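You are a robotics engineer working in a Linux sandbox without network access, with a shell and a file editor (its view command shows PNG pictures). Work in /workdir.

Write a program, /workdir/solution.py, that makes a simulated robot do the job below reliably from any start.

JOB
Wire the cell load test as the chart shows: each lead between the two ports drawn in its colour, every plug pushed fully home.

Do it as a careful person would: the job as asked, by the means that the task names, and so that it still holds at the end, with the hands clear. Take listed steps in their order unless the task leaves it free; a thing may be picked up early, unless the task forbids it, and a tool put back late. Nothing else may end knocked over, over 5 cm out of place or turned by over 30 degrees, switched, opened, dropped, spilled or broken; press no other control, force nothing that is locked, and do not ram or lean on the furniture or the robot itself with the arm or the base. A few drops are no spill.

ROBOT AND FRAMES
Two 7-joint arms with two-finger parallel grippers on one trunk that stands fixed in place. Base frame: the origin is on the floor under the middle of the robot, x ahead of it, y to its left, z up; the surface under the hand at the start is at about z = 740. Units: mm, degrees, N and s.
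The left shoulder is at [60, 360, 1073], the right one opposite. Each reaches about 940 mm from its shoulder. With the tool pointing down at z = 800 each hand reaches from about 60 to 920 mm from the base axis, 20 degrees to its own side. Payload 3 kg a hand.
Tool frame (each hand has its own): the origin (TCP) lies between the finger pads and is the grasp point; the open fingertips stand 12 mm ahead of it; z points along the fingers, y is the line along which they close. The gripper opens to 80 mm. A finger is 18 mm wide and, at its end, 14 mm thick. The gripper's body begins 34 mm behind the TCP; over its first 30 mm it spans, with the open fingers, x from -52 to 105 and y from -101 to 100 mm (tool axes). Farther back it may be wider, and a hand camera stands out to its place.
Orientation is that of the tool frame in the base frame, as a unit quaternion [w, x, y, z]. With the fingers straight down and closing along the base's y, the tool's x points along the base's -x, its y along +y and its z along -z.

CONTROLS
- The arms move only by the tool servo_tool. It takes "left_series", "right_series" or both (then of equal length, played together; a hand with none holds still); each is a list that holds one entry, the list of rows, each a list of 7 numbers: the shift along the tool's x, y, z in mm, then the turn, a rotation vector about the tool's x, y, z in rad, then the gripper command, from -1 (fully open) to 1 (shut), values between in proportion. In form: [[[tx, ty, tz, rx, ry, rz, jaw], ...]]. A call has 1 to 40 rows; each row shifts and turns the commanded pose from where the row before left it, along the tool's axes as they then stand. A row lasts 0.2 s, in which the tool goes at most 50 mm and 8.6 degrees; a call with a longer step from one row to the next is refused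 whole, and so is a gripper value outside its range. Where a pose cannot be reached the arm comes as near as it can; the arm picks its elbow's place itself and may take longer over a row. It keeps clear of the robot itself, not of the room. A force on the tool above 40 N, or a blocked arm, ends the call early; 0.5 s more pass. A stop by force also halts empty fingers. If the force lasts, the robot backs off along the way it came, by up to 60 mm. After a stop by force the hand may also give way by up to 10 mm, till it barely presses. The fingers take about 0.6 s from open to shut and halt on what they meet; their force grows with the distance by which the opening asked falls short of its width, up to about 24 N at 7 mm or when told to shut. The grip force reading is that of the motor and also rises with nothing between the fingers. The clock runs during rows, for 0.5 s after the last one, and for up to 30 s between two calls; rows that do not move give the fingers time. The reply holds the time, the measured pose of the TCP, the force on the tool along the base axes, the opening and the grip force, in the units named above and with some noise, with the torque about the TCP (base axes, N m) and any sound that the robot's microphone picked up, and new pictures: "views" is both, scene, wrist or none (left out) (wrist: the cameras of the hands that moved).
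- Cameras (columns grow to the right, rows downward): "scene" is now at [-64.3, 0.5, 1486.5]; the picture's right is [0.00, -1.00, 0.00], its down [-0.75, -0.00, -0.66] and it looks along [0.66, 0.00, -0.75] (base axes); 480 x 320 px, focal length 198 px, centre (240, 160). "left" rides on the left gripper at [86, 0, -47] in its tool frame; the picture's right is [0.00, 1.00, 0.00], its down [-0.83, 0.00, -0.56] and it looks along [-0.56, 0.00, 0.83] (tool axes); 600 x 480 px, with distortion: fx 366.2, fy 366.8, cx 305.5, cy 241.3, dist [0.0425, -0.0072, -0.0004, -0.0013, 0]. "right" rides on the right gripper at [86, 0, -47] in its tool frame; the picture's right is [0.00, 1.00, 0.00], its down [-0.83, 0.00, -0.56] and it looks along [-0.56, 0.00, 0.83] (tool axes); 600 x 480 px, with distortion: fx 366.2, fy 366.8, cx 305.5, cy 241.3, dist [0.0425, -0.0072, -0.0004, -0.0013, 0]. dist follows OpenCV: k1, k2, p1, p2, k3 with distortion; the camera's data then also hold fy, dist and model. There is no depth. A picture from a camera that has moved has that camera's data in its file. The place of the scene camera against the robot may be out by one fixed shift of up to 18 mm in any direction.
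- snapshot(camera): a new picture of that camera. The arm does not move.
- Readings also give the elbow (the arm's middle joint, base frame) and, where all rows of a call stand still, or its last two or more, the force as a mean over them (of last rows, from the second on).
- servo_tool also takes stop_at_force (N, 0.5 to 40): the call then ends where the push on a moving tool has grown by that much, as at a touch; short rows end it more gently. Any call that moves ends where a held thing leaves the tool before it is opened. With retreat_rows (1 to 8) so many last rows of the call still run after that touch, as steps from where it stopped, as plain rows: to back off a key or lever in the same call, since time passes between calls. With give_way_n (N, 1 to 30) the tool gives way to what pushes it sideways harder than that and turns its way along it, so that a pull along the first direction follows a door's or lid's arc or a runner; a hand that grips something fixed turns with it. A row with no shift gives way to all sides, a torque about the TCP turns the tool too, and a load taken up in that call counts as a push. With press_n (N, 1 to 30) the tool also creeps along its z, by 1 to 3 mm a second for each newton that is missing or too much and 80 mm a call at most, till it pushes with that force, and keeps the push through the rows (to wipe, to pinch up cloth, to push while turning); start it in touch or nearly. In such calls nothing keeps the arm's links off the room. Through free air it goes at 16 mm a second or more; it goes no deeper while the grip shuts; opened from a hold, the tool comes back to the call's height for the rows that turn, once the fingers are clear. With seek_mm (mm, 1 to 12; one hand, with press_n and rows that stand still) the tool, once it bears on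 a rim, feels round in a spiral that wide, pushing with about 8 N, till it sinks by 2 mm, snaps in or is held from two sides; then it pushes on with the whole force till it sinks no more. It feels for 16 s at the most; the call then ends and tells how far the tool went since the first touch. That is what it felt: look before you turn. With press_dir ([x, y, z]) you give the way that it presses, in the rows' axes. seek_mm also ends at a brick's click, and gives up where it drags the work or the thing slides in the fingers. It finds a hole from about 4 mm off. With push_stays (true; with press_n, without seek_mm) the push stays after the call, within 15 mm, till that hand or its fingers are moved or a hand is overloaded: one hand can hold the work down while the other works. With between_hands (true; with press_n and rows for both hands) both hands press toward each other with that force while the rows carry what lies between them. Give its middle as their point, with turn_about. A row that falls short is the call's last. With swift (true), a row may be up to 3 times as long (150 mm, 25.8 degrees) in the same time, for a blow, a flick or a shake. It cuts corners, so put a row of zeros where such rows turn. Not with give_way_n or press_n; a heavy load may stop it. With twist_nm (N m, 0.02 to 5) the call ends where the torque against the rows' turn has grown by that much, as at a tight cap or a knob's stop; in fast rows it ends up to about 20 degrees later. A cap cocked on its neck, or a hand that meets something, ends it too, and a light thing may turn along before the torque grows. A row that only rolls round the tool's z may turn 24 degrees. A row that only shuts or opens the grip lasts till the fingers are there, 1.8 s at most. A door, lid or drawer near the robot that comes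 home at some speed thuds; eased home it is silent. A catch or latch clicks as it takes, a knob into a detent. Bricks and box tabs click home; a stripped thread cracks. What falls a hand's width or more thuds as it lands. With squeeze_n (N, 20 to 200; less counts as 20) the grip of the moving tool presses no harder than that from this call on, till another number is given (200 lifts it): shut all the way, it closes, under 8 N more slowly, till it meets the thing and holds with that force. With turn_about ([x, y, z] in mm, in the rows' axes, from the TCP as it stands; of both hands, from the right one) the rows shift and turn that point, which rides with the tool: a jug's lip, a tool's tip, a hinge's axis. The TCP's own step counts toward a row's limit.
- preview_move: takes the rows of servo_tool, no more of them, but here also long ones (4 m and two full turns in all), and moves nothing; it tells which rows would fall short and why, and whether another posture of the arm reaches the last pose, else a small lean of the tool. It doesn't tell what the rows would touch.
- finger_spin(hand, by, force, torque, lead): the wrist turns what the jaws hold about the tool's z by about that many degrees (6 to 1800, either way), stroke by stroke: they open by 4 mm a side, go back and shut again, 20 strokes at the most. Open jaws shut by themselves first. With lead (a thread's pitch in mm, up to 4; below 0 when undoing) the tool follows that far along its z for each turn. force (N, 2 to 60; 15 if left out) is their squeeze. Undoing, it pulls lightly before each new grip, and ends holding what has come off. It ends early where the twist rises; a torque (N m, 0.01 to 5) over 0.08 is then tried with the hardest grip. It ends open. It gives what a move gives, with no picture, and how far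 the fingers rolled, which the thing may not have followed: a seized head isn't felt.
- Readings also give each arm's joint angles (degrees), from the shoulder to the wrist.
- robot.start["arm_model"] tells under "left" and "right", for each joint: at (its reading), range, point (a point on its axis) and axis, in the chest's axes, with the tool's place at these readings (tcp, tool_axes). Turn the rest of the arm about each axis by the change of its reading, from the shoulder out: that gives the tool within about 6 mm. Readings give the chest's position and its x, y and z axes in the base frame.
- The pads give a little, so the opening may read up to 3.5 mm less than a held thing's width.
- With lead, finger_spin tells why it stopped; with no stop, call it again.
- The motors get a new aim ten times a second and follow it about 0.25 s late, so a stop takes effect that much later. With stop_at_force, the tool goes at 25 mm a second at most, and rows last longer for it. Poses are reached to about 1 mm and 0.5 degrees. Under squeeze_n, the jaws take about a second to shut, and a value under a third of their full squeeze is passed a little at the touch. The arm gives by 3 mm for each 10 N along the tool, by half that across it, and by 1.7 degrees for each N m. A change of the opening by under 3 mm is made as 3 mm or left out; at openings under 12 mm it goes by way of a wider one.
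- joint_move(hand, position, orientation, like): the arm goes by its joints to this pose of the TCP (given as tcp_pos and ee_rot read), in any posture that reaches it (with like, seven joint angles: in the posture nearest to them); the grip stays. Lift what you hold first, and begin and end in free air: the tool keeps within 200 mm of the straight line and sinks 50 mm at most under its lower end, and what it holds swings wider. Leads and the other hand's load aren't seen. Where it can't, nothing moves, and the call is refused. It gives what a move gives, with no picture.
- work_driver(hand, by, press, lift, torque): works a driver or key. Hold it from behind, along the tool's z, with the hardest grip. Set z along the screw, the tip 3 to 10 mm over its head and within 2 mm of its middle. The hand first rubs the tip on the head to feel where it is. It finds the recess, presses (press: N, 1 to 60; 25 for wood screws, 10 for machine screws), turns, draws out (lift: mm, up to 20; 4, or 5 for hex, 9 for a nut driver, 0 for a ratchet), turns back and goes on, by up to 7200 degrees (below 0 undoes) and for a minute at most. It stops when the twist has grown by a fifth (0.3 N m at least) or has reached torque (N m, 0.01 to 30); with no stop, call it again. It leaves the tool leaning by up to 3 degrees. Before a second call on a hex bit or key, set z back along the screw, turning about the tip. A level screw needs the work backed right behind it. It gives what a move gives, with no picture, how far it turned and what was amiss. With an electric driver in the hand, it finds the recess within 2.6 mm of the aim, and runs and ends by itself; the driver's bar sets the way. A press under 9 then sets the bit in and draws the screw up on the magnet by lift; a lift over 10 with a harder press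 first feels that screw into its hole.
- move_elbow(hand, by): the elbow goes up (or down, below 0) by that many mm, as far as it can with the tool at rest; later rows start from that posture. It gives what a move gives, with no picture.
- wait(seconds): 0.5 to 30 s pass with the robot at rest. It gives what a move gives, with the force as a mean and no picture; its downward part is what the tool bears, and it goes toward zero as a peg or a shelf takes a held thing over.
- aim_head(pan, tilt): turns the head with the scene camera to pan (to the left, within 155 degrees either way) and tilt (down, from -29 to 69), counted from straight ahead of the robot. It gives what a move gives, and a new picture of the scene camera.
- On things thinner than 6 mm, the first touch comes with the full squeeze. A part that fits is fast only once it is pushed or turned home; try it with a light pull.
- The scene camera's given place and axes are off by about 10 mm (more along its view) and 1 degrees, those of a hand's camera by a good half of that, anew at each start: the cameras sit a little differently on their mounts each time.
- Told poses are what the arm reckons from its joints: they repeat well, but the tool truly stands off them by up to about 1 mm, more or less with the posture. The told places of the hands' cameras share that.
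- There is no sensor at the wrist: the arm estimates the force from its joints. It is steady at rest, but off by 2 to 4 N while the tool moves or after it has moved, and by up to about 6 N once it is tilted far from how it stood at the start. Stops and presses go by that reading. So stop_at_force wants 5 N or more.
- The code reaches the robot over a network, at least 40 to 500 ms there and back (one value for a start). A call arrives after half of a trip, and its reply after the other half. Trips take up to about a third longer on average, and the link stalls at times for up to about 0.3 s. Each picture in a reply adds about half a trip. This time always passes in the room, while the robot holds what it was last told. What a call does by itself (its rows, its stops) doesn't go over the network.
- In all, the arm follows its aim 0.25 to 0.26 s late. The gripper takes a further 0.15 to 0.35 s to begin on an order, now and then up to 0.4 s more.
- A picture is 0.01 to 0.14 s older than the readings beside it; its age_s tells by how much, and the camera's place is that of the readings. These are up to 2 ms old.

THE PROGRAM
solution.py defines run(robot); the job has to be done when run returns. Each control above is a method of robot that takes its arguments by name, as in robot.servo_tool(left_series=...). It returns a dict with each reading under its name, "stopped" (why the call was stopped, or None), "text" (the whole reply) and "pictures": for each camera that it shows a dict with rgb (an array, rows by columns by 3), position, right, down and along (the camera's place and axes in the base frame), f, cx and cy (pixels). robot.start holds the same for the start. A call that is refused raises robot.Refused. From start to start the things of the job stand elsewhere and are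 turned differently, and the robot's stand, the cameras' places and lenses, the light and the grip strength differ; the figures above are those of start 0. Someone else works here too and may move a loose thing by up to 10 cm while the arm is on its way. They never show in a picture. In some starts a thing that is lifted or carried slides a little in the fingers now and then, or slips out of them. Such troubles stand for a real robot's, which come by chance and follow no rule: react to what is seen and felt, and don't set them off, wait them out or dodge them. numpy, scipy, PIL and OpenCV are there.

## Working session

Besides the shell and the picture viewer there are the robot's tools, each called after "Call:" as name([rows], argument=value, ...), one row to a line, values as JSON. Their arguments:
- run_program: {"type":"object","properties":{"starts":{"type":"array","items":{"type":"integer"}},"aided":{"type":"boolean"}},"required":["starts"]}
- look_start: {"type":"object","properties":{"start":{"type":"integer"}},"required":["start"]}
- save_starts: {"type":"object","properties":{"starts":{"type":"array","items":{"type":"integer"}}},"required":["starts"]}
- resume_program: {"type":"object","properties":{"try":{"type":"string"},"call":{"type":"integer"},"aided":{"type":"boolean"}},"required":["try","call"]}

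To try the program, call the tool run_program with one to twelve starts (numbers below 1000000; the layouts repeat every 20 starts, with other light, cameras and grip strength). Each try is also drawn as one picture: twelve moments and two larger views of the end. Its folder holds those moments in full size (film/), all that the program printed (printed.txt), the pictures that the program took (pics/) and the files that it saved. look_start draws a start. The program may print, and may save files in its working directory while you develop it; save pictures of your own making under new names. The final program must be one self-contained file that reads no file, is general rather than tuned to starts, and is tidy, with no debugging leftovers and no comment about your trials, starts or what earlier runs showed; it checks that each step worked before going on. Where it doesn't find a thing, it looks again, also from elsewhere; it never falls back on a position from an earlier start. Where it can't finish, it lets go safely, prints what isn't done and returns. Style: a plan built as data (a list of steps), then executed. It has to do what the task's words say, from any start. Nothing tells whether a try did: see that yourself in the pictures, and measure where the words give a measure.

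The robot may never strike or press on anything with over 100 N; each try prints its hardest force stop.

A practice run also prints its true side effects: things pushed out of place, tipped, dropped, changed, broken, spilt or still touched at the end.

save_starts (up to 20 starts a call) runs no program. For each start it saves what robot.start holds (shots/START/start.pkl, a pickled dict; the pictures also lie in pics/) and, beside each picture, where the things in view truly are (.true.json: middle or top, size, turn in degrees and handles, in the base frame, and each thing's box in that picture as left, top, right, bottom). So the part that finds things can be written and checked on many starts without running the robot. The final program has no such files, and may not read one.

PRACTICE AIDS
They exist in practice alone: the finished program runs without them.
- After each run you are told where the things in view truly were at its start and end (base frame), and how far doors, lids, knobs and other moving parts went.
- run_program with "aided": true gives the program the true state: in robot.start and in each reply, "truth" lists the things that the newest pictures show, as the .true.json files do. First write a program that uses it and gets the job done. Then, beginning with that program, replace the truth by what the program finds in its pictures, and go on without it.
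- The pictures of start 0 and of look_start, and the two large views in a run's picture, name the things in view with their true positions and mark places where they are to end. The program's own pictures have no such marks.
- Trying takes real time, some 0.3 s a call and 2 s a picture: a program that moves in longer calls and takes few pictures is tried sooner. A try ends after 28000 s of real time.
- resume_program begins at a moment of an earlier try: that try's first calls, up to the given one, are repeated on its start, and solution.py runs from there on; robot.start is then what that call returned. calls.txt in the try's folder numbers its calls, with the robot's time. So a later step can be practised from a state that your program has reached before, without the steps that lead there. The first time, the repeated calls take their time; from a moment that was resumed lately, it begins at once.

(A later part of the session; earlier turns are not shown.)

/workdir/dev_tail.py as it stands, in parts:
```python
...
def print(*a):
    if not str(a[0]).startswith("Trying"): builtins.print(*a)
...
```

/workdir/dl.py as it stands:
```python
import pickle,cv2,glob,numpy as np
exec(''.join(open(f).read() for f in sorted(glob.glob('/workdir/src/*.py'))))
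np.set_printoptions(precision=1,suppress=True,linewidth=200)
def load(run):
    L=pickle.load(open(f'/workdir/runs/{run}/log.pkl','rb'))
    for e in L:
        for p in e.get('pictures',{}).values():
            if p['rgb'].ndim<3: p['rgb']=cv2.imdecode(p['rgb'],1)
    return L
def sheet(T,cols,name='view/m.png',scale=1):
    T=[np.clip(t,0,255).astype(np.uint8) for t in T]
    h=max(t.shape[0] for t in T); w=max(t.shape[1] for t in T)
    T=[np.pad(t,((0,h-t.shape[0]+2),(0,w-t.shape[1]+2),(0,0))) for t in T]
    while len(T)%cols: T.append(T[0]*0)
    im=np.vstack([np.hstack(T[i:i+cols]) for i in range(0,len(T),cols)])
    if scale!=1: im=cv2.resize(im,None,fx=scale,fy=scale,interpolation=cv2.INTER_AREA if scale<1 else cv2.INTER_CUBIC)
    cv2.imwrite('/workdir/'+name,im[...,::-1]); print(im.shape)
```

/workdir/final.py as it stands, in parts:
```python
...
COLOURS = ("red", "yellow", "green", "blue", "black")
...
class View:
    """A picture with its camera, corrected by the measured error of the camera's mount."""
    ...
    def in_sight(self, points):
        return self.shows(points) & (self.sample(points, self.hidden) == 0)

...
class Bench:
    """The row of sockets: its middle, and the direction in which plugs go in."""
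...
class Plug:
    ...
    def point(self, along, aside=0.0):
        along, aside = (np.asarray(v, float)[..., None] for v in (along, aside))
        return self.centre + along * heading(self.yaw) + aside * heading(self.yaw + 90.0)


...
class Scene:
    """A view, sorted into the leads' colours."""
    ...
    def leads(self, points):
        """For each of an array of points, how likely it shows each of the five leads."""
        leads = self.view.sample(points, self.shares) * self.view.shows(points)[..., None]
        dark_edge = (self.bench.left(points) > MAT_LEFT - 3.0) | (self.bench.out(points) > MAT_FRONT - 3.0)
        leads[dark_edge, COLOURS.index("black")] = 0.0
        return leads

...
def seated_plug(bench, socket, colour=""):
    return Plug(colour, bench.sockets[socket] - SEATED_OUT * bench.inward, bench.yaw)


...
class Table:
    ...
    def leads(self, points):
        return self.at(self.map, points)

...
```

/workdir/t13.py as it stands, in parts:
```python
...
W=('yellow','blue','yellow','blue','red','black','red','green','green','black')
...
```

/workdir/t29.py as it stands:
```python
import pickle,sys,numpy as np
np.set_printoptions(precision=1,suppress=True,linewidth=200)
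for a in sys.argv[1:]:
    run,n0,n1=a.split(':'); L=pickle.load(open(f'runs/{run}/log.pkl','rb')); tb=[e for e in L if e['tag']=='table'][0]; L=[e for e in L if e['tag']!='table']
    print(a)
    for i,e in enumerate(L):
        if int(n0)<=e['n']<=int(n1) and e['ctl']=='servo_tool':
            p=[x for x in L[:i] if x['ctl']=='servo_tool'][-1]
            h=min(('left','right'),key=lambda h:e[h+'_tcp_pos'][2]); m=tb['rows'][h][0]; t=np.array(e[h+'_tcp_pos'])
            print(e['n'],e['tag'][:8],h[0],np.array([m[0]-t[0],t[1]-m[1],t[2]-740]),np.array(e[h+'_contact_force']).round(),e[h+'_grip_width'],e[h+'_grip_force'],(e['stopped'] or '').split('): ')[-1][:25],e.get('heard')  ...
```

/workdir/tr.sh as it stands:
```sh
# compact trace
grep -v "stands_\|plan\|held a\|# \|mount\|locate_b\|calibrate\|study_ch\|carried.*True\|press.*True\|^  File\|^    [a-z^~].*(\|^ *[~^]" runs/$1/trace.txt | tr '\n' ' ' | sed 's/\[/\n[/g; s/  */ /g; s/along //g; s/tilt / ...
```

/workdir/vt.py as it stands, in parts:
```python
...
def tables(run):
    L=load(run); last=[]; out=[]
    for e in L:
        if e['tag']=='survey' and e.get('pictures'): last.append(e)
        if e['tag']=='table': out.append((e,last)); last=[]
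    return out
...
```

Call:
run_program(starts=[60,61,62,63,64,65,66,67,68,69])

```text
start 60: the program ran to its end; ended at 730 s after 256 calls; force stops 0; side effects: none; picture: runs/025_start60/film.png
truly, at the start (base frame, mm): yellow test lead middle [491.0, -36.0, 743.0]; yellow test plug middle [598.0, 27.0, 746.0], turned -72.0 degrees; yellow test plug middle [614.0, -23.0, 746.0], turned -72.0 degrees; blue test lead middle [412.0, -198.0, 743.0]; blue test plug middle [530.0, -154.0, 746.0], turned -84.0 degrees; blue test plug middle [532.0, -207.0, 746.0], turned -76.0 degrees; red test lead middle [526.0, 98.0, 743.0]; red test plug middle [644.0, 133.0, 746.0], turned -86.0 degrees; red test plug middle [648.0, 81.0, 746.0], turned -86.0 degrees; green test lead middle [479.0, 206.0, 743.0]; green test plug middle [585.0, 268.0, 746.0], turned -72.0 degrees; green test plug middle [602.0, 219.0, 746.0], turned -72.0 degrees; black test lead middle [488.0, -168.0, 743.0]; black test plug middle [596.0, -108.0, 746.0], turned -73.0 degrees; black test plug middle [611.0, -158.0, 746.0], turned -73.0 degrees; orange director element middle [537.0, -356.0, 753.0], turned -87.0 degrees
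truly, at the end (base frame, mm): yellow test lead middle [603.0, 202.0, 753.0]; yellow test plug middle [718.0, 130.0, 766.0], turned -90.0 degrees; blue test lead middle [612.0, 143.0, 752.0]; blue test plug middle [718.0, 90.0, 766.0], turned -90.0 degrees; red test lead middle [601.0, -8.0, 752.0]; red test plug middle [718.0, 50.0, 766.0], turned -90.0 degrees; red test plug middle [718.0, -66.0, 766.0], turned -90.0 degrees; green test lead middle [600.0, -143.0, 752.0]; green test plug middle [719.0, -106.0, 766.0], turned -90.0 degrees; green test plug middle [718.0, -182.0, 766.0], turned -90.0 degrees; black test lead middle [615.0, -106.0, 753.0]; black test plug middle [718.0, 10.0, 766.0], turned -90.0 degrees; black test plug middle [718.0, -222.0, 766.0], turned -90.0 degrees; green director element middle [537.0, -417.0, 753.0], turned -94.0 degrees; black dipole element middle [537.0, -479.0, 757.0], turned -88.0 degrees; orange director element middle [537.0, -356.0, 753.0], turned -87.0 degrees
All ten plugs are home as the chart shows.

start 61: the program ran to its end; ended at 715 s after 258 calls; force stops 0; side effects: none; picture: runs/025_start61/film.png
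truly, at the start (base frame, mm): yellow test lead middle [578.0, -130.0, 743.0]; yellow test plug middle [687.0, -71.0, 746.0], turned -74.0 degrees; yellow test plug middle [701.0, -121.0, 746.0], turned -74.0 degrees; blue test lead middle [424.0, -229.0, 739.0]; blue test plug middle [544.0, -201.0, 746.0], turned -89.0 degrees; blue test plug middle [545.0, -253.0, 746.0], turned -89.0 degrees; red test lead middle [583.0, 41.0, 744.0]; red test plug middle [705.0, 23.0, 746.0], turned -113.0 degrees; red test plug middle [685.0, -26.0, 746.0], turned -104.0 degrees; green test lead middle [574.0, 59.0, 744.0]; green test plug middle [674.0, 130.0, 746.0], turned -69.0 degrees; green test plug middle [695.0, 83.0, 746.0], turned -67.0 degrees; black test lead middle [614.0, -271.0, 743.0]; black test plug middle [729.0, -239.0, 746.0], turned -87.0 degrees; black test plug middle [731.0, -291.0, 746.0], turned -87.0 degrees; orange director element middle [587.0, -456.0, 753.0], turned -87.0 degrees
truly, at the end (base frame, mm): yellow test lead middle [653.0, 102.0, 752.0]; yellow test plug middle [768.0, 146.0, 766.0], turned -90.0 degrees; yellow test plug middle [768.0, 30.0, 766.0], turned -90.0 degrees; blue test lead middle [651.0, 51.0, 753.0]; blue test plug middle [768.0, 106.0, 766.0], turned -90.0 degrees; blue test plug middle [768.0, -10.0, 766.0], turned -90.0 degrees; red test lead middle [651.0, -105.0, 752.0]; red test plug middle [768.0, -50.0, 766.0], turned -90.0 degrees; red test plug middle [768.0, -166.0, 766.0], turned -90.0 degrees; green test lead middle [650.0, -246.0, 752.0]; green test plug middle [768.0, -206.0, 766.0], turned -90.0 degrees; green test plug middle [768.0, -282.0, 766.0], turned -90.0 degrees; black test lead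 middle [666.0, -205.0, 751.0]; black test plug middle [768.0, -90.0, 766.0], turned -90.0 degrees; black test plug middle [768.0, -322.0, 766.0], turned -90.0 degrees; orange director element middle [587.0, -456.0, 753.0], turned -87.0 degrees
All ten plugs are home as the chart shows.

start 62: the program ran to its end; ended at 814 s after 285 calls; force stops 0; side effects: none; picture: runs/025_start62/film.png
truly, at the start (base frame, mm): yellow test lead middle [516.0, -21.0, 743.0]; yellow test plug middle [637.0, 1.0, 746.0], turned -92.0 degrees; yellow test plug middle [636.0, -50.0, 746.0], turned -91.0 degrees; blue test lead middle [438.0, -76.0, 741.0]; blue test plug middle [561.0, -60.0, 746.0], turned -88.0 degrees; blue test plug middle [555.0, -111.0, 746.0], turned -96.0 degrees; red test lead middle [562.0, 63.0, 743.0]; red test plug middle [681.0, 94.0, 746.0], turned -87.0 degrees; red test plug middle [683.0, 42.0, 746.0], turned -87.0 degrees; green test lead middle [567.0, 305.0, 743.0]; green test plug middle [683.0, 264.0, 746.0], turned -122.0 degrees; green test plug middle [656.0, 220.0, 746.0], turned -122.0 degrees; black test lead middle [582.0, -92.0, 742.0]; black test plug middle [706.0, -64.0, 746.0], turned -111.0 degrees; black test plug middle [687.0, -113.0, 746.0], turned -111.0 degrees; orange director element middle [587.0, -356.0, 753.0], turned -87.0 degrees
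truly, at the end (base frame, mm): yellow test lead middle [651.0, 194.0, 756.0]; yellow test plug middle [768.0, 130.0, 766.0], turned 88.0 degrees; blue test lead middle [651.0, 152.0, 754.0]; blue test plug middle [768.0, 90.0, 766.0], turned -90.0 degrees; red test lead middle [651.0, -8.0, 753.0]; red test plug middle [768.0, 50.0, 766.0], turned -90.0 degrees; red test plug middle [768.0, -66.0, 766.0], turned -90.0 degrees; green test lead middle [649.0, -146.0, 753.0]; green test plug middle [769.0, -106.0, 766.0], turned -90.0 degrees; green test plug middle [768.0, -182.0, 766.0], turned -90.0 degrees; black test lead middle [668.0, -115.0, 752.0]; black test plug middle [768.0, 10.0, 766.0], turned -89.0 degrees; black test plug middle [768.0, -221.0, 766.0], turned -91.0 degrees; aerial boom middle [485.0, -566.0, 747.0], turned -90.0 degrees; green director element middle [587.0, -417.0, 753.0], turned -94.0 degrees; black dipole element middle [587.0, -478.0, 757.0], turned -88.0 degrees
All ten plugs are home as the chart shows.

start 63: the program ran to its end; ended at 830 s after 273 calls; force stops 0; side effects: none; picture: runs/025_start63/film.png
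truly, at the start (base frame, mm): yellow test lead middle [520.0, -44.0, 743.0]; yellow test plug middle [637.0, -3.0, 746.0], turned -83.0 degrees; yellow test plug middle [642.0, -53.0, 746.0], turned -83.0 degrees; blue test lead middle [436.0, -187.0, 743.0]; blue test plug middle [558.0, -167.0, 746.0], turned -93.0 degrees; blue test plug middle [555.0, -219.0, 746.0], turned -93.0 degrees; red test lead middle [466.0, 62.0, 744.0]; red test plug middle [583.0, 99.0, 746.0], turned -82.0 degrees; red test plug middle [589.0, 47.0, 746.0], turned -86.0 degrees; green test lead middle [496.0, 121.0, 743.0]; green test plug middle [595.0, 194.0, 746.0], turned -65.0 degrees; green test plug middle [617.0, 147.0, 746.0], turned -68.0 degrees; black test lead middle [548.0, -98.0, 743.0]; black test plug middle [670.0, -104.0, 746.0], turned -101.0 degrees; black test plug middle [658.0, -154.0, 746.0], turned -106.0 degrees; orange director element middle [537.0, -406.0, 753.0], turned -87.0 degrees
truly, at the end (base frame, mm): yellow test lead middle [611.0, 139.0, 753.0]; yellow test plug middle [718.0, 80.0, 766.0], turned -90.0 degrees; yellow test plug middle [718.0, 196.0, 766.0], turned -89.0 degrees; blue test lead middle [613.0, 94.0, 751.0]; blue test plug middle [718.0, 40.0, 766.0], turned -90.0 degrees; blue test plug middle [718.0, 156.0, 766.0], turned -89.0 degrees; red test lead middle [601.0, -59.0, 752.0]; red test plug middle [718.0, 0.0, 766.0], turned -90.0 degrees; red test plug middle [719.0, -116.0, 766.0], turned -90.0 degrees; green test lead middle [600.0, -189.0, 752.0]; green test plug middle [719.0, -156.0, 766.0], turned -90.0 degrees; green test plug middle [719.0, -232.0, 766.0], turned -90.0 degrees; black test lead middle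 [616.0, -162.0, 752.0]; black test plug middle [718.0, -40.0, 766.0], turned -89.0 degrees; black test plug middle [718.0, -272.0, 766.0], turned -91.0 degrees; orange director element middle [537.0, -406.0, 753.0], turned -87.0 degrees
All ten plugs are home as the chart shows.

start 64: the program ran to its end; ended at 752 s after 270 calls; force stops 0; side effects: none; picture: runs/025_start64/film.png
truly, at the start (base frame, mm): yellow test lead middle [491.0, -64.0, 743.0]; yellow test plug middle [614.0, -67.0, 746.0], turned -103.0 degrees; yellow test plug middle [602.0, -118.0, 746.0], turned -104.0 degrees; blue test lead middle [426.0, -354.0, 743.0]; blue test plug middle [508.0, -263.0, 746.0], turned -54.0 degrees; blue test plug middle [539.0, -305.0, 746.0], turned -54.0 degrees; red test lead middle [414.0, -24.0, 744.0]; red test plug middle [526.0, 34.0, 746.0], turned -74.0 degrees; red test plug middle [535.0, -19.0, 746.0], turned -73.0 degrees; green test lead middle [443.0, 106.0, 743.0]; green test plug middle [564.0, 130.0, 746.0], turned -91.0 degrees; green test plug middle [563.0, 78.0, 746.0], turned -91.0 degrees; black test lead middle [501.0, -265.0, 743.0]; black test plug middle [618.0, -226.0, 746.0], turned -84.0 degrees; black test plug middle [624.0, -278.0, 746.0], turned -84.0 degrees; orange director element middle [487.0, -456.0, 753.0], turned -87.0 degrees
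truly, at the end (base frame, mm): yellow test lead middle [554.0, 102.0, 754.0]; yellow test plug middle [668.0, 146.0, 766.0], turned -90.0 degrees; yellow test plug middle [668.0, 30.0, 766.0], turned -91.0 degrees; blue test lead middle [563.0, 45.0, 752.0]; blue test plug middle [668.0, -10.0, 766.0], turned -90.0 degrees; blue test plug middle [668.0, 106.0, 766.0], turned -90.0 degrees; red test lead middle [551.0, -108.0, 752.0]; red test plug middle [668.0, -50.0, 766.0], turned -90.0 degrees; red test plug middle [668.0, -166.0, 766.0], turned -90.0 degrees; green test lead middle [550.0, -242.0, 752.0]; green test plug middle [668.0, -206.0, 766.0], turned -90.0 degrees; green test plug middle [668.0, -282.0, 766.0], turned -90.0 degrees; black test lead middle [566.0, -206.0, 753.0]; black test plug middle [668.0, -90.0, 766.0], turned -90.0 degrees; black test plug middle [668.0, -322.0, 766.0], turned -90.0 degrees; orange director element middle [487.0, -456.0, 753.0], turned -87.0 degrees
All ten plugs are home as the chart shows.

start 65: the program ran to its end; ended at 1576 s after 514 calls; force stops 0; side effects: rig blue lead is still touched; picture: runs/025_start65/film.png
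truly, at the start (base frame, mm): yellow test lead middle [425.0, -103.0, 743.0]; yellow test plug middle [525.0, -30.0, 746.0], turned -67.0 degrees; yellow test plug middle [546.0, -78.0, 746.0], turned -66.0 degrees; blue test lead middle [450.0, -259.0, 743.0]; blue test plug middle [572.0, -246.0, 746.0], turned -96.0 degrees; blue test plug middle [567.0, -298.0, 746.0], turned -96.0 degrees; red test lead middle [496.0, -45.0, 743.0]; red test plug middle [615.0, -7.0, 746.0], turned -83.0 degrees; red test plug middle [617.0, -60.0, 746.0], turned -84.0 degrees; green test lead middle [468.0, 147.0, 743.0]; green test plug middle [586.0, 180.0, 746.0], turned -87.0 degrees; green test plug middle [589.0, 128.0, 746.0], turned -87.0 degrees; black test lead middle [488.0, -210.0, 743.0]; black test plug middle [581.0, -130.0, 746.0], turned -61.0 degrees; black test plug middle [606.0, -176.0, 746.0], turned -61.0 degrees; dipole lid middle [592.0, -405.0, 746.0], turned -82.0 degrees
truly, at the end (base frame, mm): yellow test lead middle [553.0, 149.0, 753.0]; yellow test plug middle [668.0, 80.0, 766.0], turned -90.0 degrees; blue test lead middle [562.0, 90.0, 776.0]; blue test plug middle [659.0, 39.0, 766.0], turned -86.0 degrees; red test lead middle [552.0, -51.0, 757.0]; red test plug middle [668.0, 0.0, 766.0], turned -90.0 degrees; red test plug middle [669.0, -116.0, 766.0], turned -90.0 degrees; green test lead middle [550.0, -192.0, 751.0]; green test plug middle [668.0, -156.0, 766.0], turned -90.0 degrees; green test plug middle [669.0, -232.0, 766.0], turned -90.0 degrees; black test lead middle [604.0, -107.0, 766.0]; black test plug middle [668.0, -39.0, 766.0], turned -92.0 degrees; black test plug middle [668.0, -271.0, 766.0], turned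 -93.0 degrees; orange director element middle [487.0, -406.0, 753.0], turned -87.0 degrees; green director element middle [487.0, -467.0, 753.0], turned -94.0 degrees; black dipole element middle [487.0, -528.0, 757.0], turned -88.0 degrees
CRASH ntimeError('too many troubles')
                                              ^^^^^^^^^^^^^^^^^^^^^^^^^^^^^^^^^^^^^^^
RuntimeError: too many troubles

start 66: the program ran to its end; ended at 907 s after 303 calls; force stops 0; side effects: none; picture: runs/025_start66/film.png
truly, at the start (base frame, mm): yellow test lead middle [460.0, -127.0, 743.0]; yellow test plug middle [582.0, -137.0, 746.0], turned -105.0 degrees; yellow test plug middle [569.0, -187.0, 746.0], turned -105.0 degrees; blue test lead middle [466.0, -406.0, 743.0]; blue test plug middle [577.0, -353.0, 746.0], turned -77.0 degrees; blue test plug middle [589.0, -404.0, 746.0], turned -77.0 degrees; red test lead middle [496.0, -94.0, 743.0]; red test plug middle [600.0, -30.0, 746.0], turned -72.0 degrees; red test plug middle [619.0, -79.0, 746.0], turned -71.0 degrees; green test lead middle [477.0, 35.0, 743.0]; green test plug middle [593.0, 76.0, 746.0], turned -82.0 degrees; green test plug middle [600.0, 25.0, 746.0], turned -82.0 degrees; black test lead middle [418.0, -202.0, 743.0]; black test plug middle [537.0, -235.0, 746.0], turned -118.0 degrees; black test plug middle [512.0, -281.0, 746.0], turned -118.0 degrees; orange director element middle [487.0, -506.0, 753.0], turned -87.0 degrees
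truly, at the end (base frame, mm): yellow test lead middle [560.0, 7.0, 753.0]; yellow test plug middle [668.0, 96.0, 766.0], turned -90.0 degrees; yellow test plug middle [668.0, -20.0, 766.0], turned -90.0 degrees; blue test lead middle [562.0, -4.0, 756.0]; blue test plug middle [669.0, -60.0, 766.0], turned -90.0 degrees; blue test plug middle [668.0, 56.0, 766.0], turned -90.0 degrees; red test lead middle [576.0, -123.0, 760.0]; red test plug middle [669.0, -100.0, 766.0], turned 90.0 degrees; red test plug middle [669.0, -216.0, 766.0], turned 89.0 degrees; green test lead middle [550.0, -294.0, 751.0]; green test plug middle [669.0, -256.0, 766.0], turned -90.0 degrees; green test plug middle [669.0, -332.0, 766.0], turned -90.0 degrees; black test lead middle [568.0, -253.0, 749.0]; black test plug middle [668.0, -140.0, 766.0], turned -90.0 degrees; black test plug middle [669.0, -372.0, 766.0], turned -90.0 degrees; orange director element middle [487.0, -506.0, 753.0], turned -87.0 degrees
All ten plugs are home as the chart shows.

start 67: the program ran to its end; ended at 702 s after 232 calls; force stops 0; side effects: none; picture: runs/025_start67/film.png
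truly, at the start (base frame, mm): yellow test lead middle [491.0, -58.0, 743.0]; yellow test plug middle [614.0, -47.0, 746.0], turned -97.0 degrees; yellow test plug middle [608.0, -99.0, 746.0], turned -97.0 degrees; blue test lead middle [454.0, -313.0, 743.0]; blue test plug middle [574.0, -283.0, 746.0], turned -88.0 degrees; blue test plug middle [575.0, -335.0, 746.0], turned -88.0 degrees; red test lead middle [481.0, 27.0, 743.0]; red test plug middle [595.0, 73.0, 746.0], turned -80.0 degrees; red test plug middle [604.0, 22.0, 746.0], turned -80.0 degrees; green test lead middle [459.0, 199.0, 743.0]; green test plug middle [580.0, 217.0, 746.0], turned -93.0 degrees; green test plug middle [577.0, 166.0, 746.0], turned -93.0 degrees; black test lead middle [396.0, -113.0, 743.0]; black test plug middle [518.0, -97.0, 746.0], turned -95.0 degrees; black test plug middle [514.0, -149.0, 746.0], turned -95.0 degrees; orange director element middle [487.0, -406.0, 753.0], turned -87.0 degrees
truly, at the end (base frame, mm): yellow test lead middle [552.0, 141.0, 751.0]; yellow test plug middle [668.0, 196.0, 766.0], turned -90.0 degrees; yellow test plug middle [668.0, 80.0, 766.0], turned -90.0 degrees; blue test lead middle [563.0, 93.0, 753.0]; blue test plug middle [668.0, 40.0, 766.0], turned -90.0 degrees; blue test plug middle [668.0, 156.0, 766.0], turned -90.0 degrees; red test lead middle [551.0, -59.0, 753.0]; red test plug middle [668.0, 0.0, 766.0], turned -90.0 degrees; red test plug middle [668.0, -116.0, 766.0], turned -90.0 degrees; green test lead middle [550.0, -193.0, 751.0]; green test plug middle [668.0, -156.0, 766.0], turned -90.0 degrees; green test plug middle [668.0, -232.0, 766.0], turned -90.0 degrees; black test lead middle [565.0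, -155.0, 754.0]; black test plug middle [668.0, -40.0, 766.0], turned -90.0 degrees; black test plug middle [668.0, -272.0, 766.0], turned -90.0 degrees; orange director element middle [487.0, -406.0, 753.0], turned -87.0 degrees
All ten plugs are home as the chart shows.

start 68: the program ran to its end; ended at 825 s after 278 calls; force stops 0; side effects: none; picture: runs/025_start68/film.png
truly, at the start (base frame, mm): yellow test lead middle [604.0, -16.0, 745.0]; yellow test plug middle [716.0, 34.0, 746.0], turned -78.0 degrees; yellow test plug middle [726.0, -17.0, 746.0], turned -78.0 degrees; blue test lead middle [551.0, -290.0, 743.0]; blue test plug middle [648.0, -213.0, 746.0], turned -64.0 degrees; blue test plug middle [670.0, -260.0, 746.0], turned -64.0 degrees; red test lead middle [519.0, 90.0, 743.0]; red test plug middle [630.0, 145.0, 746.0], turned -76.0 degrees; red test plug middle [641.0, 94.0, 746.0], turned -76.0 degrees; green test lead middle [538.0, 195.0, 743.0]; green test plug middle [654.0, 237.0, 746.0], turned -82.0 degrees; green test plug middle [661.0, 185.0, 746.0], turned -82.0 degrees; black test lead middle [454.0, 30.0, 742.0]; black test plug middle [576.0, 46.0, 746.0], turned -93.0 degrees; black test plug middle [572.0, -5.0, 746.0], turned -98.0 degrees; orange director element middle [587.0, -356.0, 753.0], turned -87.0 degrees
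truly, at the end (base frame, mm): yellow test lead middle [657.0, 179.0, 752.0]; yellow test plug middle [768.0, 130.0, 766.0], turned -90.0 degrees; blue test lead middle [651.0, 142.0, 752.0]; blue test plug middle [768.0, 90.0, 766.0], turned -90.0 degrees; red test lead middle [652.0, -14.0, 751.0]; red test plug middle [768.0, 50.0, 766.0], turned -90.0 degrees; red test plug middle [768.0, -66.0, 766.0], turned -90.0 degrees; green test lead middle [650.0, -147.0, 750.0]; green test plug middle [768.0, -106.0, 766.0], turned -90.0 degrees; green test plug middle [769.0, -182.0, 766.0], turned -90.0 degrees; black test lead middle [666.0, -105.0, 754.0]; black test plug middle [768.0, 10.0, 766.0], turned -90.0 degrees; black test plug middle [769.0, -222.0, 766.0], turned -90.0 degrees; aerial boom middle [485.0, -566.0, 747.0], turned -90.0 degrees; green director element middle [587.0, -417.0, 753.0], turned -94.0 degrees; black dipole element middle [587.0, -478.0, 757.0], turned -88.0 degrees
All ten plugs are home as the chart shows.

start 69: the program ran to its end; ended at 896 s after 311 calls; force stops 0; side effects: none; picture: runs/025_start69/film.png
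truly, at the start (base frame, mm): yellow test lead middle [511.0, 55.0, 743.0]; yellow test plug middle [632.0, 70.0, 746.0], turned -92.0 degrees; yellow test plug middle [631.0, 18.0, 746.0], turned -93.0 degrees; blue test lead middle [402.0, -146.0, 743.0]; blue test plug middle [525.0, -133.0, 746.0], turned -96.0 degrees; blue test plug middle [519.0, -184.0, 746.0], turned -96.0 degrees; red test lead middle [430.0, 206.0, 744.0]; red test plug middle [553.0, 196.0, 746.0], turned -104.0 degrees; red test plug middle [538.0, 147.0, 746.0], turned -109.0 degrees; green test lead middle [447.0, 265.0, 743.0]; green test plug middle [566.0, 297.0, 746.0], turned -86.0 degrees; green test plug middle [569.0, 245.0, 746.0], turned -93.0 degrees; black test lead middle [435.0, -15.0, 743.0]; black test plug middle [558.0, -5.0, 746.0], turned -94.0 degrees; black test plug middle [550.0, -50.0, 746.0], turned -96.0 degrees; orange director element middle [487.0, -306.0, 753.0], turned -87.0 degrees
truly, at the end (base frame, mm): yellow test lead middle [551.0, 238.0, 757.0]; yellow test plug middle [668.0, 180.0, 766.0], turned -77.0 degrees; blue test lead middle [562.0, 197.0, 754.0]; blue test plug middle [668.0, 140.0, 766.0], turned -90.0 degrees; red test lead middle [551.0, 39.0, 753.0]; red test plug middle [668.0, 100.0, 766.0], turned -90.0 degrees; red test plug middle [668.0, -16.0, 766.0], turned -90.0 degrees; green test lead middle [550.0, -94.0, 753.0]; green test plug middle [669.0, -132.0, 766.0], turned -90.0 degrees; black test lead middle [582.0, -57.0, 760.0]; black test plug middle [668.0, 60.0, 766.0], turned 90.0 degrees; black test plug middle [669.0, -172.0, 766.0], turned 90.0 degrees; black dipole element middle [487.0, -428.0, 757.0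], turned -88.0 degrees; purple director element middle [487.0, -489.0, 753.0], turned -92.0 degrees; green director element middle [487.0, -367.0, 753.0], turned -94.0 degrees; aerial boom middle [385.0, -516.0, 747.0], turned -90.0 degrees
All ten plugs are home as the chart shows.
```

```bash
cd /workdir && cat tt.sh; grep -v stands_out runs/025_start65/trace.txt | cut -c1-170 | head -190; cat vt.py
```

```text
for d in runs/$1_start*; do echo; echo == ${d##*start}; sh tr.sh ${d#runs/} 200 | sed 's/press 2[24] [A-Za-z]* out [0-9.]*//g; s/ t=[0-9]*//; s/ -[23] 0 c0\(\.1\)\? / /; s/w1[01][.0-9]*//; s/plug_in/pl/; s/  */ /g; s/TROUBLE/!!/; s/something is in the way of the fingers/in way/' | grep -v "wire" | tr '\n' ' '; done; echo
[0 t=0] locate_bench
[3 t=2] calibrate right
    mount [-0.6 -2.1  8.7  0.  -0.6 -0.1] Bench(middle=array([675.1, -37.6, 765.7]), yaw=0.037806566290829)
[21 t=28] calibrate left
    mount [ -2.4   0.  -12.   -0.5   0.2  -0.8] Bench(middle=array([675. , -37.5, 764.8]), yaw=0.05088906130770672)
[38 t=53] study_chart
[43 t=61] wire
   plan pl-red6 pl-red4 pl-bla5 pl-bla9 pl-gre8 pl-gre7 dr-yel dr-yel pl-yel0 pl-yel2 dr-blu pl-blu3 pl-blu1
[47 t=66] plug_in red(66,-22,6) 6
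    grasp r along -3.0 tilt 0.0  clutter 0.0  w10.9 back5
    carried (42,-78,0) True
     # 57 plug_in the force on the tool changed by as much | None
     # 58 press it sank and bears again, or is held from | None
    press 24.0 False out 20.9
     # 59 press  | snap
    press 30.0 True out 16.3
   plan pl-red4 pl-bla5 pl-bla9 pl-gre8 pl-gre7 dr-yel dr-yel pl-yel0 pl-yel2 dr-blu pl-blu3 pl-blu1
[65 t=116] plug_in red(68,30,6) 4
    grasp r along -3.0 tilt 0.0  clutter 0.1  w10.9 
    carried (42,38,0) True
     # 74 plug_in the force on the tool changed by as much | None
    press 24.0 False out 21.1
     # 76 press  | snap
    press 30.0 True out 17.1
   plan pl-bla5 pl-bla9 pl-gre8 pl-gre7 dr-yel dr-yel pl-yel0 pl-yel2 dr-blu pl-blu3 pl-blu1
[82 t=172] plug_in black(101,-97,29) 5
    grasp r along -3.0 tilt 0.0  clutter 0.0  w10.9 
    carried (42,-2,0) True
     # 91 plug_in the force on the tool changed by as much | None
     # 92 press it sank and bears again, or is held from | None
    press 24.0 False out 21.0
     # 93 press  | snap
    press 30.0 True out 16.4
   plan pl-bla9 pl-gre8 pl-gre7 dr-yel dr-yel pl-yel0 pl-yel2 dr-blu pl-blu3 pl-blu1
[99 t=228] plug_in black(67,-149,24) 9
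    grasp r along -3.0 tilt 0.0  clutter 0.0  w10.9 
    carried (42,-234,0) True
     # 109 press it sank and bears again, or is held from | snap
    press 24.0 True out 17.1
    press 22.0 True out 16.9
   plan pl-gre8 pl-gre7 dr-yel dr-yel pl-yel0 pl-yel2 pl-blu3 pl-blu1
[116 t=275] plug_in green(95,165,4) 8
    grasp r along -3.0 tilt 0.0  clutter 0.0  w10.9 
    carried (42,-194,0) True
     # 125 plug_in the force on the tool changed by as much | None
    press 24.0 False out 21.0
     # 127 press  | snap
    press 30.0 True out 16.4
   plan pl-gre7 dr-yel dr-yel pl-yel0 pl-yel2 pl-blu3 pl-blu1
[133 t=352] plug_in green(99,124,77) 7
    grasp l along -3.0 tilt 12.0  clutter 0.0  w11.1 
    carried (43,-118,0) True
     # 142 plug_in the force on the tool changed by as much | None
     # 143 press it sank and bears again, or is held from | snap
    press 24.0 True out 17.5
    press 22.0 True out 17.3
   plan pl-blu3 pl-blu1 dr-yel dr-yel pl-yel0 pl-yel2
[150 t=414] plug_in blue(72,-247,-61) 3
    grasp r along 2.0 tilt 0.0 roll7 clutter 1.3  w11.1 
    carried (42,78,0) True
     # 159 plug_in the force on the tool changed by as much | None
     # 160 press it sank and bears again, or is held from | None
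    press 24.0 False out 21.4
    press 30.0 False out 21.2
     # 164 plug_in the force on the tool changed by as much | None
     # 165 press it sank and bears again, or is held from | None
    press 24.0 False out 20.3
    press 30.0 False out 18.0
     # 167 plug_in the force on the tool changed by as much | None
     # 168 carry the force on the tool changed by as much | None
    carried blue(228,43,93) False
     # 169 carry the force on the tool changed by as much | None
    carried blue(72,-249,-81) False
     # 170 lay_down the force on the tool changed by as much | None
   TROUBLE the blue lead was held back
   plan dr-yel dr-yel pl-yel0 pl-yel2 pl-blu1 pl-blu3
[176 t=500] draw yellow(159,3,24)
   plan dr-yel pl-yel0 pl-yel2 pl-blu1 pl-blu3
[189 t=530] draw yellow(140,-45,26)
   plan pl-yel0 pl-yel2 pl-blu1 pl-blu3
[202 t=559] plug_in yellow(219,-21,28) 0
    grasp l along -3.0 tilt 0.0  clutter 0.0  w10.9 
    carried (42,234,0) True
     # 211 plug_in the force on the tool changed by as much | None
     # 212 press it sank and bears again, or is held from | None
    press 24.0 False out 21.2
     # 213 press  | snap
    press 30.0 True out 17.0
   plan dr-yel pl-yel2 pl-blu1 pl-blu3
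[219 t=622] draw yellow(178,-44,-50)
   plan pl-yel2 pl-blu1 pl-blu3
[232 t=654] plug_in yellow(176,30,-30) 2
     # 239 pick_up  | pop
    grasp r along -3.0 tilt 0.0  clutter 0.2  w11.2 back25
    carried (42,118,0) True
     # 242 plug_in the force on the tool changed by as much | None
     # 243 press it sank and bears again, or is held from | snap
    press 24.0 True out 18.2
    press 22.0 True out 18.0
   plan pl-blu1 pl-blu3 dr-red pl-red4
[250 t=708] plug_in blue(92,-268,-88) 1
    grasp r along -3.0 tilt 12.0  clutter 0.7  w11.1 
    carried (42,194,0) True
     # 259 plug_in the force on the tool changed by as much | None
     # 260 press it sank and bears again, or is held from | snap
    press 24.0 True out 16.9
    press 22.0 True out 16.8
   plan to-blu pl-blu3 dr-red pl-red4
[267 t=779] tow blue(15,194,0)
     # 273 do  | pop
     # 274 do the force on the tool changed by as much | None
   plan pl-blu1 pl-blu3 dr-red pl-red4
[282 t=846] plug_in blue(239,-182,-76) 1
    grasp l along -3.0 tilt 0.0  clutter 0.0  w11.4 
    carried (42,194,0) True
     # 291 plug_in the force on the tool changed by as much | None
     # 292 press it sank and bears again, or is held from | None
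    press 24.0 False out 26.4
    press 30.0 False out 26.1
     # 296 plug_in the force on the tool changed by as much | None
     # 297 press it sank and bears again, or is held from | None
    press 24.0 False out 24.2
    press 30.0 False out 21.8
    carried blue(172,68,-23) True
   TROUBLE the blue plug did not snap into VOLTS -
   plan dr-red sh-red4 pl-red4 pl-blu1 pl-blu3
[307 t=956] draw red(45,30,21)
   plan pl-red4 pl-blu1 pl-blu3
[320 t=987] plug_in red(183,6,67) 4
    grasp r along -3.0 tilt 0.0  clutter 0.0  w10.9 
    carried (42,38,0) True
    press 24.0 False out 21.1
     # 331 press  | snap
    press 30.0 True out 15.8
   plan pl-blu1 pl-blu3
[337 t=1050] plug_in blue(158,81,23) 1
    grasp l along -3.0 tilt 0.0  clutter 0.0  w11.7 
    carried (42,194,0) True
     # 346 plug_in the force on the tool changed by as much | None
    press 24.0 False out 29.6
     # 350 plug_in the force on the tool changed by as much | None
     # 351 press it sank and bears again, or is held from | None
    press 24.0 False out 27.6
    press 30.0 False out 27.3
    carried blue(173,180,30) True
     # 355 lay_down the force on the tool changed by as much | None
   TROUBLE the blue plug did not snap into VOLTS -
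   plan to-blu dr-blu pl-blu1 pl-blu3
[361 t=1153] tow blue(141,181,16)
    grasp r along -3.0 tilt 0.0  clutter 0.0  w11.1 
     # 368 do the force on the tool changed by as much | None
   plan pl-blu3 pl-blu1
[376 t=1220] plug_in blue(9,75,1) 3
   TROUBLE the hand does not get there
   plan pl-blu3 pl-blu1
[386 t=1240] plug_in blue(10,74,1) 3
   TROUBLE no room for the fingers at the blue plug
   plan pl-blu1 to-blu pl-blu3
[393 t=1250] plug_in blue(237,93,38) 1
    grasp l along -3.0 tilt 0.0  clutter 0.0  w11.1 
    carried (42,194,0) True
     # 402 plug_in the force on the tool changed by as much | None
     # 403 press it sank and bears again, or is held from | snap
    press 24.0 True out 17.2
    press 22.0 True out 17.0
   plan pl-blu3
[410 t=1305] plug_in blue(9,74,1) 3
   TROUBLE no room for the fingers at the blue plug
   plan pl-blu3
[417 t=1316] plug_in blue(9,74,1) 3
   TROUBLE no room for the fingers at the blue plug
   plan to-blu pl-blu3
[424 t=1326] tow blue(15,194,0)
     # 430 do  | pop
     # 431 do the force on the tool changed by as much | None
   plan pl-blu1 pl-blu3
[439 t=1391] plug_in blue(296,-137,171) 1
    grasp r along -3.0 tilt 6.0  clutter 0.3  w11.4 
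    carried (42,194,0) True
     # 448 plug_in the force on the tool changed by as much | None
     # 449 press it sank and bears again, or is held from | snap
    press 24.0 True out 16.8
    press 22.0 True out 16.6
   plan pl-blu3
[456 t=1455] plug_in blue(9,74,2) 3
   TROUBLE no room for the fingers at the blue plug
   plan pl-blu3
[463 t=1466] plug_in blue(9,74,1) 3
   TROUBLE no room for the fingers at the blue plug
   plan dr-blu pl-blu3
import sys
from dl import *
def tables(run):
    L=load(run); last=[]; out=[]
    for e in L:
        if e['tag']=='survey' and e.get('pictures'): last.append(e)
        if e['tag']=='table': out.append((e,last)); last=[]
    return out
def top(e,pics,draw=True):
    bench=Bench(*e['bench'])
    O,A=np.meshgrid(np.arange(-25,350.),np.arange(350,-370,-1.),indexing='ij'); grid=bench.place(O,A,TABLE_Z+4)
    im=np.zeros(grid.shape,np.uint8)
    for q in pics[:2]:
        h=list(q['pictures'])[0]; v=View(q['pictures'][h],e['mount'][h])
        m=v.shows(grid)&((A>0) if h=='left' else (A<=0)); im[m]=v.sample(grid)[m]
    px=lambda p:(int(round(350-bench.left(p))),int(round(bench.out(p)+25)))
    if draw:
        for c,ce,y,s in e['plugs']:
            if ce[2]<760: p=Plug(c,ce,y); cv2.line(im,px(p.point(0)),px(p.point(36)),(255,0,255),1); cv2.putText(im,f'{s:.2f}'[1:],px(p.point(0,-12)),0,.5,(255,255,255),1)
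    cv2.putText(im,str(e['n']),(5,360),0,1,(255,255,255),2)
    return im
if __name__=='__main__':
    T=tables(sys.argv[1]); a,b=int(sys.argv[2]),int(sys.argv[3]); st=int(sys.argv[4]) if len(sys.argv)>4 else 1
    sel=T[a:b:st]; print(len(T)); sheet([top(*t) for t in sel],3 if len(sel)>4 else 2,scale=.7 if len(sel)>4 else 1)
```

View /workdir/runs/025_start65/film.png

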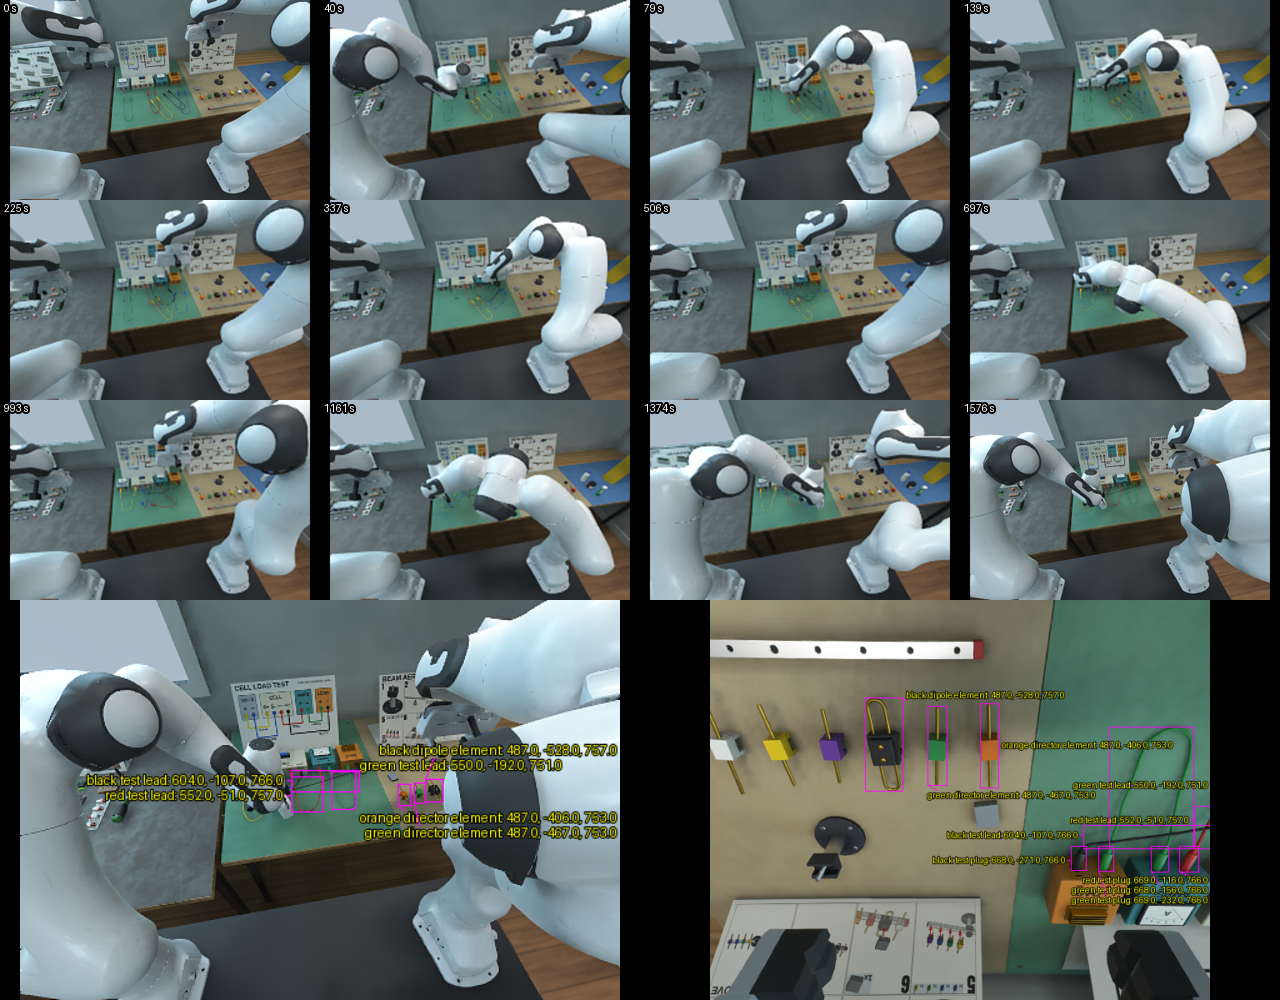

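```bash
cd /workdir && python3 t29.py 025_start65:154:172; python3 t29.py 025_start65:272:277;  python3 t29.py 025_start65:290:300; python3 vt.py 025_start65 5 17
```

```text
025_start65:154:172
154 reach_do r [  71.8 -250.4   45.4] [-2.  2.  0.] 28.1 0.1  
155 reach_do r [  70.3 -249.7   16. ] [-1.  2.  2.] 28.1 0.1  
156 pick_up r [  70.4 -249.7   16. ] [-1.  2.  2.] 11.1 34.0  
157 carry r [40.6 78.3 46.1] [0. 1. 1.] 11.1 34.1  
158 plug_in r [39.5 77.9 35.7] [-0.  1.  0.] 11.1 34.0  
159 plug_in r [26.4 77.9 36.8] [-2.  1.  0.] 11.1 33.8 the force on the tool cha 
160 press r [21.5 77.4 38.5] [-2.  1.  1.] 11.1 34.5 it sank and bears again,  
161 press r [21.3 77.7 38.7] [-30.  -9.  10.] 11.1 33.6  
162 plug_in r [38.5 78.1 35.1] [1. 2. 0.] 11.1 33.6  
163 plug_in r [42.5 78.1 32.7] [1. 1. 1.] 11.1 34.0  
164 plug_in r [24.3 77.9 32.2] [0. 1. 0.] 11.1 34.5 the force on the tool cha 
165 press r [20.4 77.  32.4] [0. 0. 0.] 11.1 33.8 it sank and bears again,  
166 press r [18.1 77.6 32.9] [-30.  -9.   9.] 11.1 33.9  
167 plug_in r [18.4 77.4 33.1] [ 1.  2. -1.] 11.1 34.2 the force on the tool cha 
168 carry r [19.1 77.3 34.2] [-1.  1. -2.] 11.1 34.0 the force on the tool cha 
169 carry r [19.4 77.2 34.6] [-1.  1. -1.] 11.1 33.6 the force on the tool cha 
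170 lay_down r [19.5 77.6 34.4] [ 1.  4. -4.] 11.1 33.9 the force on the tool cha 
171 let_go r [18.9 77.4 35.1] [-0.  2. -0.] 21.1 0.2  
172 let_go r [ 19.4  77.4 169.8] [-0.  1. -1.] 21.1 0.1  
025_start65:272:277
272 do l [ 22.2 194.   34.9] [ 4. -4. -2.] 11.1 34.4  
273 do l [ 49.7 194.7  34.1] [ 2.  0. -0.] 11.1 34.1  pop
274 do r [ 255.1 -391.9  309.4] [-1.  2. -1.] 79.6 0.1 the force on the tool cha 
275 do l [ 235.6 -172.7   85.1] [3. 0. 0.] 11.1 33.7  
276 lay_down l [ 235.5 -173.6   34.5] [ 2. -1.  0.] 11.1 33.1  
277 let_go l [ 235.5 -173.6   34.6] [ 2. -1.  0.] 21.1 0.1  
025_start65:290:300
290 plug_in l [ 45.9 194.   34.8] [1. 0. 1.] 11.2 33.7  
291 plug_in l [ 31.2 194.   34.1] [ 0.  0. -0.] 11.2 34.2 the force on the tool cha 
292 press l [ 26.6 194.5  41.3] [-2.  1.  1.] 11.2 34.3 it sank and bears again,  
293 press l [ 26.3 194.4  41.7] [-30.   4.  13.] 11.2 33.9  
294 plug_in l [ 43.4 194.4  33.7] [ 1. -2. -1.] 11.1 33.8  
295 plug_in l [ 47.8 193.4  30.7] [ 3. -0. -1.] 11.1 34.2  
296 plug_in l [ 33.5 194.4  29.9] [-0. -1. -0.] 11.1 33.9 the force on the tool cha 
297 press l [ 24.4 193.5  33.7] [-1.  2. -2.] 11.1 34.0 it sank and bears again,  
298 press l [ 22.  193.6  33. ] [-27.   4.   6.] 11.1 34.0  
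299 plug_in l [ 44.1 193.6  31.1] [ 2. -0. -1.] 11.1 34.1  
300 carry l [175.6  69.9  31.5] [ 1. -2.  0.] 11.1 34.3  
32
(1056, 1516, 3)
```

View /workdir/view/m.png

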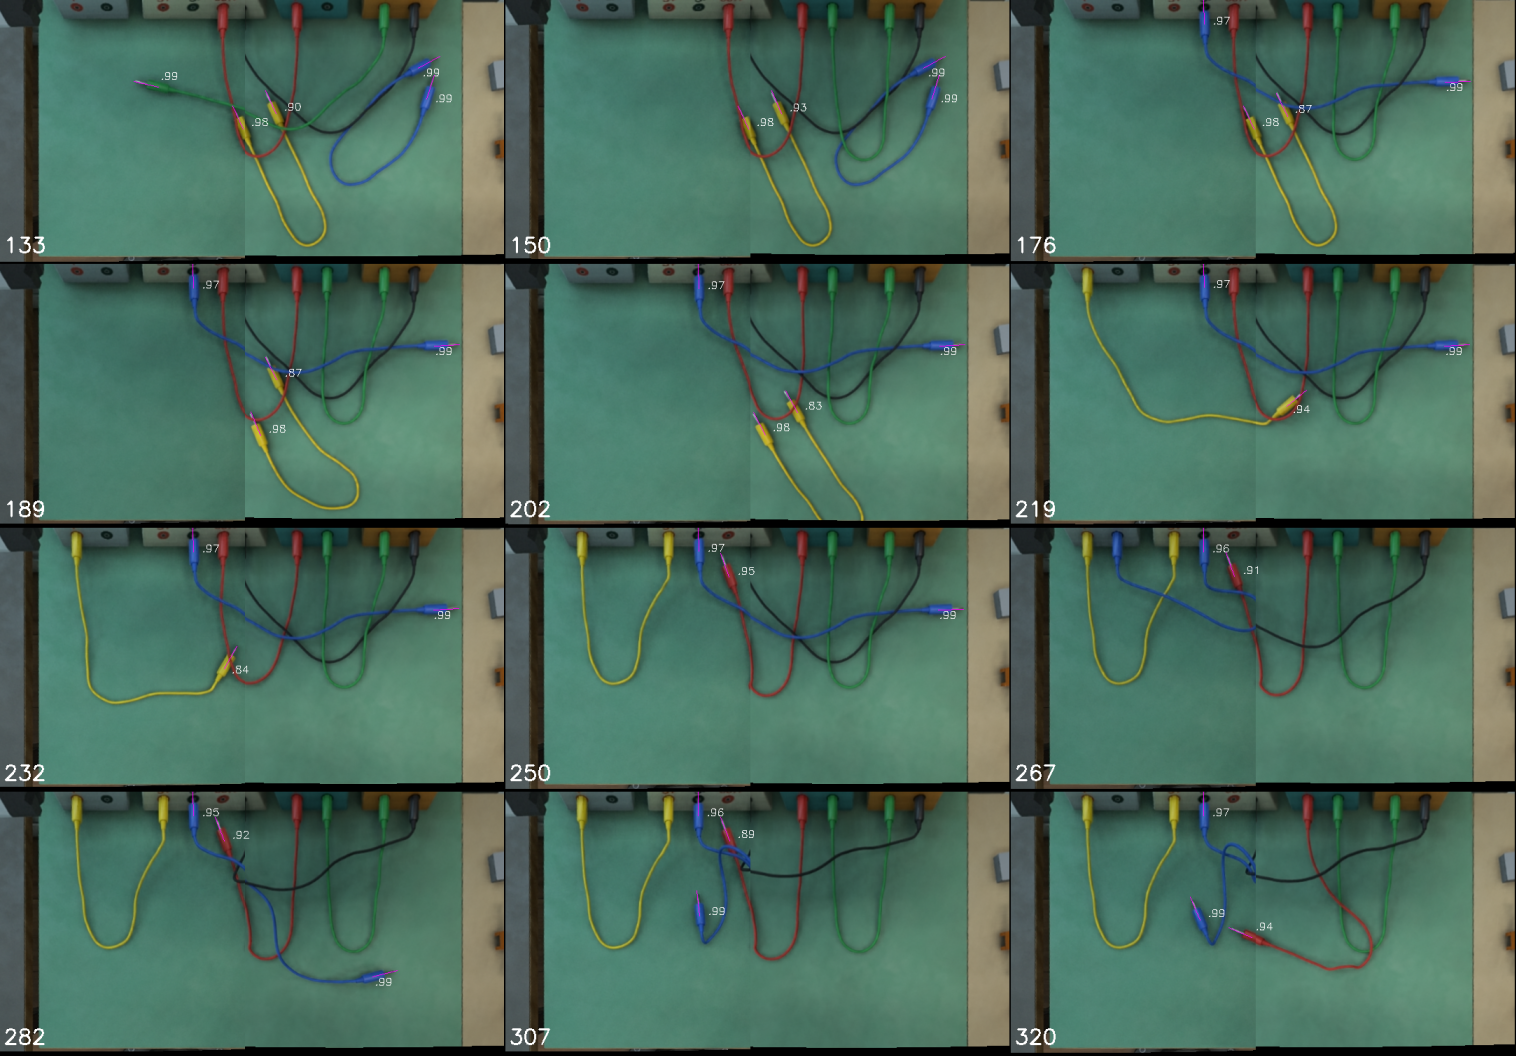

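```bash
cd /workdir && cat > t43.py <<'E'
import sys
from vt import *
from t13 import W
R=[]
for run in sorted(sum((glob.glob('runs/'+a+'*') for a in sys.argv[1:]),[])):
    for e,pics in tables(run[5:]):
        bench=Bench(*e['bench']); sc=[Scene(View(q['pictures'][h],e['mount'][h]),bench) for q in pics for h in q['pictures']]
        for s in range(10):
            body = seated_plug(bench, s).point(np.arange(-13.0, 6.0, 2.0)[:, None], np.array([-3.5, 0.0, 3.5]))
            seen=[x.leads(body).mean((0,1))[COLOURS.index(W[s])] for x in sc if x.view.in_sight(body).all()]
            if seen: R.append((run[5:],e['n'],s,s in e['plugged'],max(seen),min(seen)))
a=[r for r in R if not r[3]]; print(len(a),[(r[0],r[1],r[2],round(float(r[4]),2),round(float(r[5]),2)) for r in sorted(a,key=lambda r:-r[4]) if r[4]>0.35 and not (r[0].endswith('65') and r[2]==3)])
print([round(float(r[4]),2) for r in a if r[0].endswith('65') and r[2]==3])
print(np.round(np.percentile([r[4] for r in R if r[3]],[0,1,5,50]),2).tolist())
E
time python3 t43.py 025 023
```

```text
1380 [('025_start64', 47, 5, 0.83, 0.02), ('025_start64', 115, 5, 0.8, 0.05), ('025_start64', 64, 5, 0.8, 0.0), ('025_start64', 81, 5, 0.68, 0.04), ('025_start64', 98, 5, 0.67, 0.05), ('025_start65', 47, 5, 0.67, 0.05), ('025_start65', 65, 5, 0.66, 0.03), ('025_start65', 82, 5, 0.49, 0.07), ('025_start67', 115, 5, 0.45, 0.04), ('025_start67', 81, 5, 0.37, 0.03)]
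[0.0, 0.0, 0.0, 0.0, 0.0, 0.0, 0.0, 1.0, 1.0, 1.0, 1.0, 1.0, 1.0, 1.0, 1.0, 1.0, 1.0, 1.0, 1.0, 1.0, 1.0, 1.0, 1.0, 1.0, 1.0, 1.0, 1.0, 1.0, 1.0, 1.0, 1.0, 1.0]
[0.7, 0.78, 0.94, 0.99]
real	0m51.238s
user	0m50.656s
sys	0m0.605s
```

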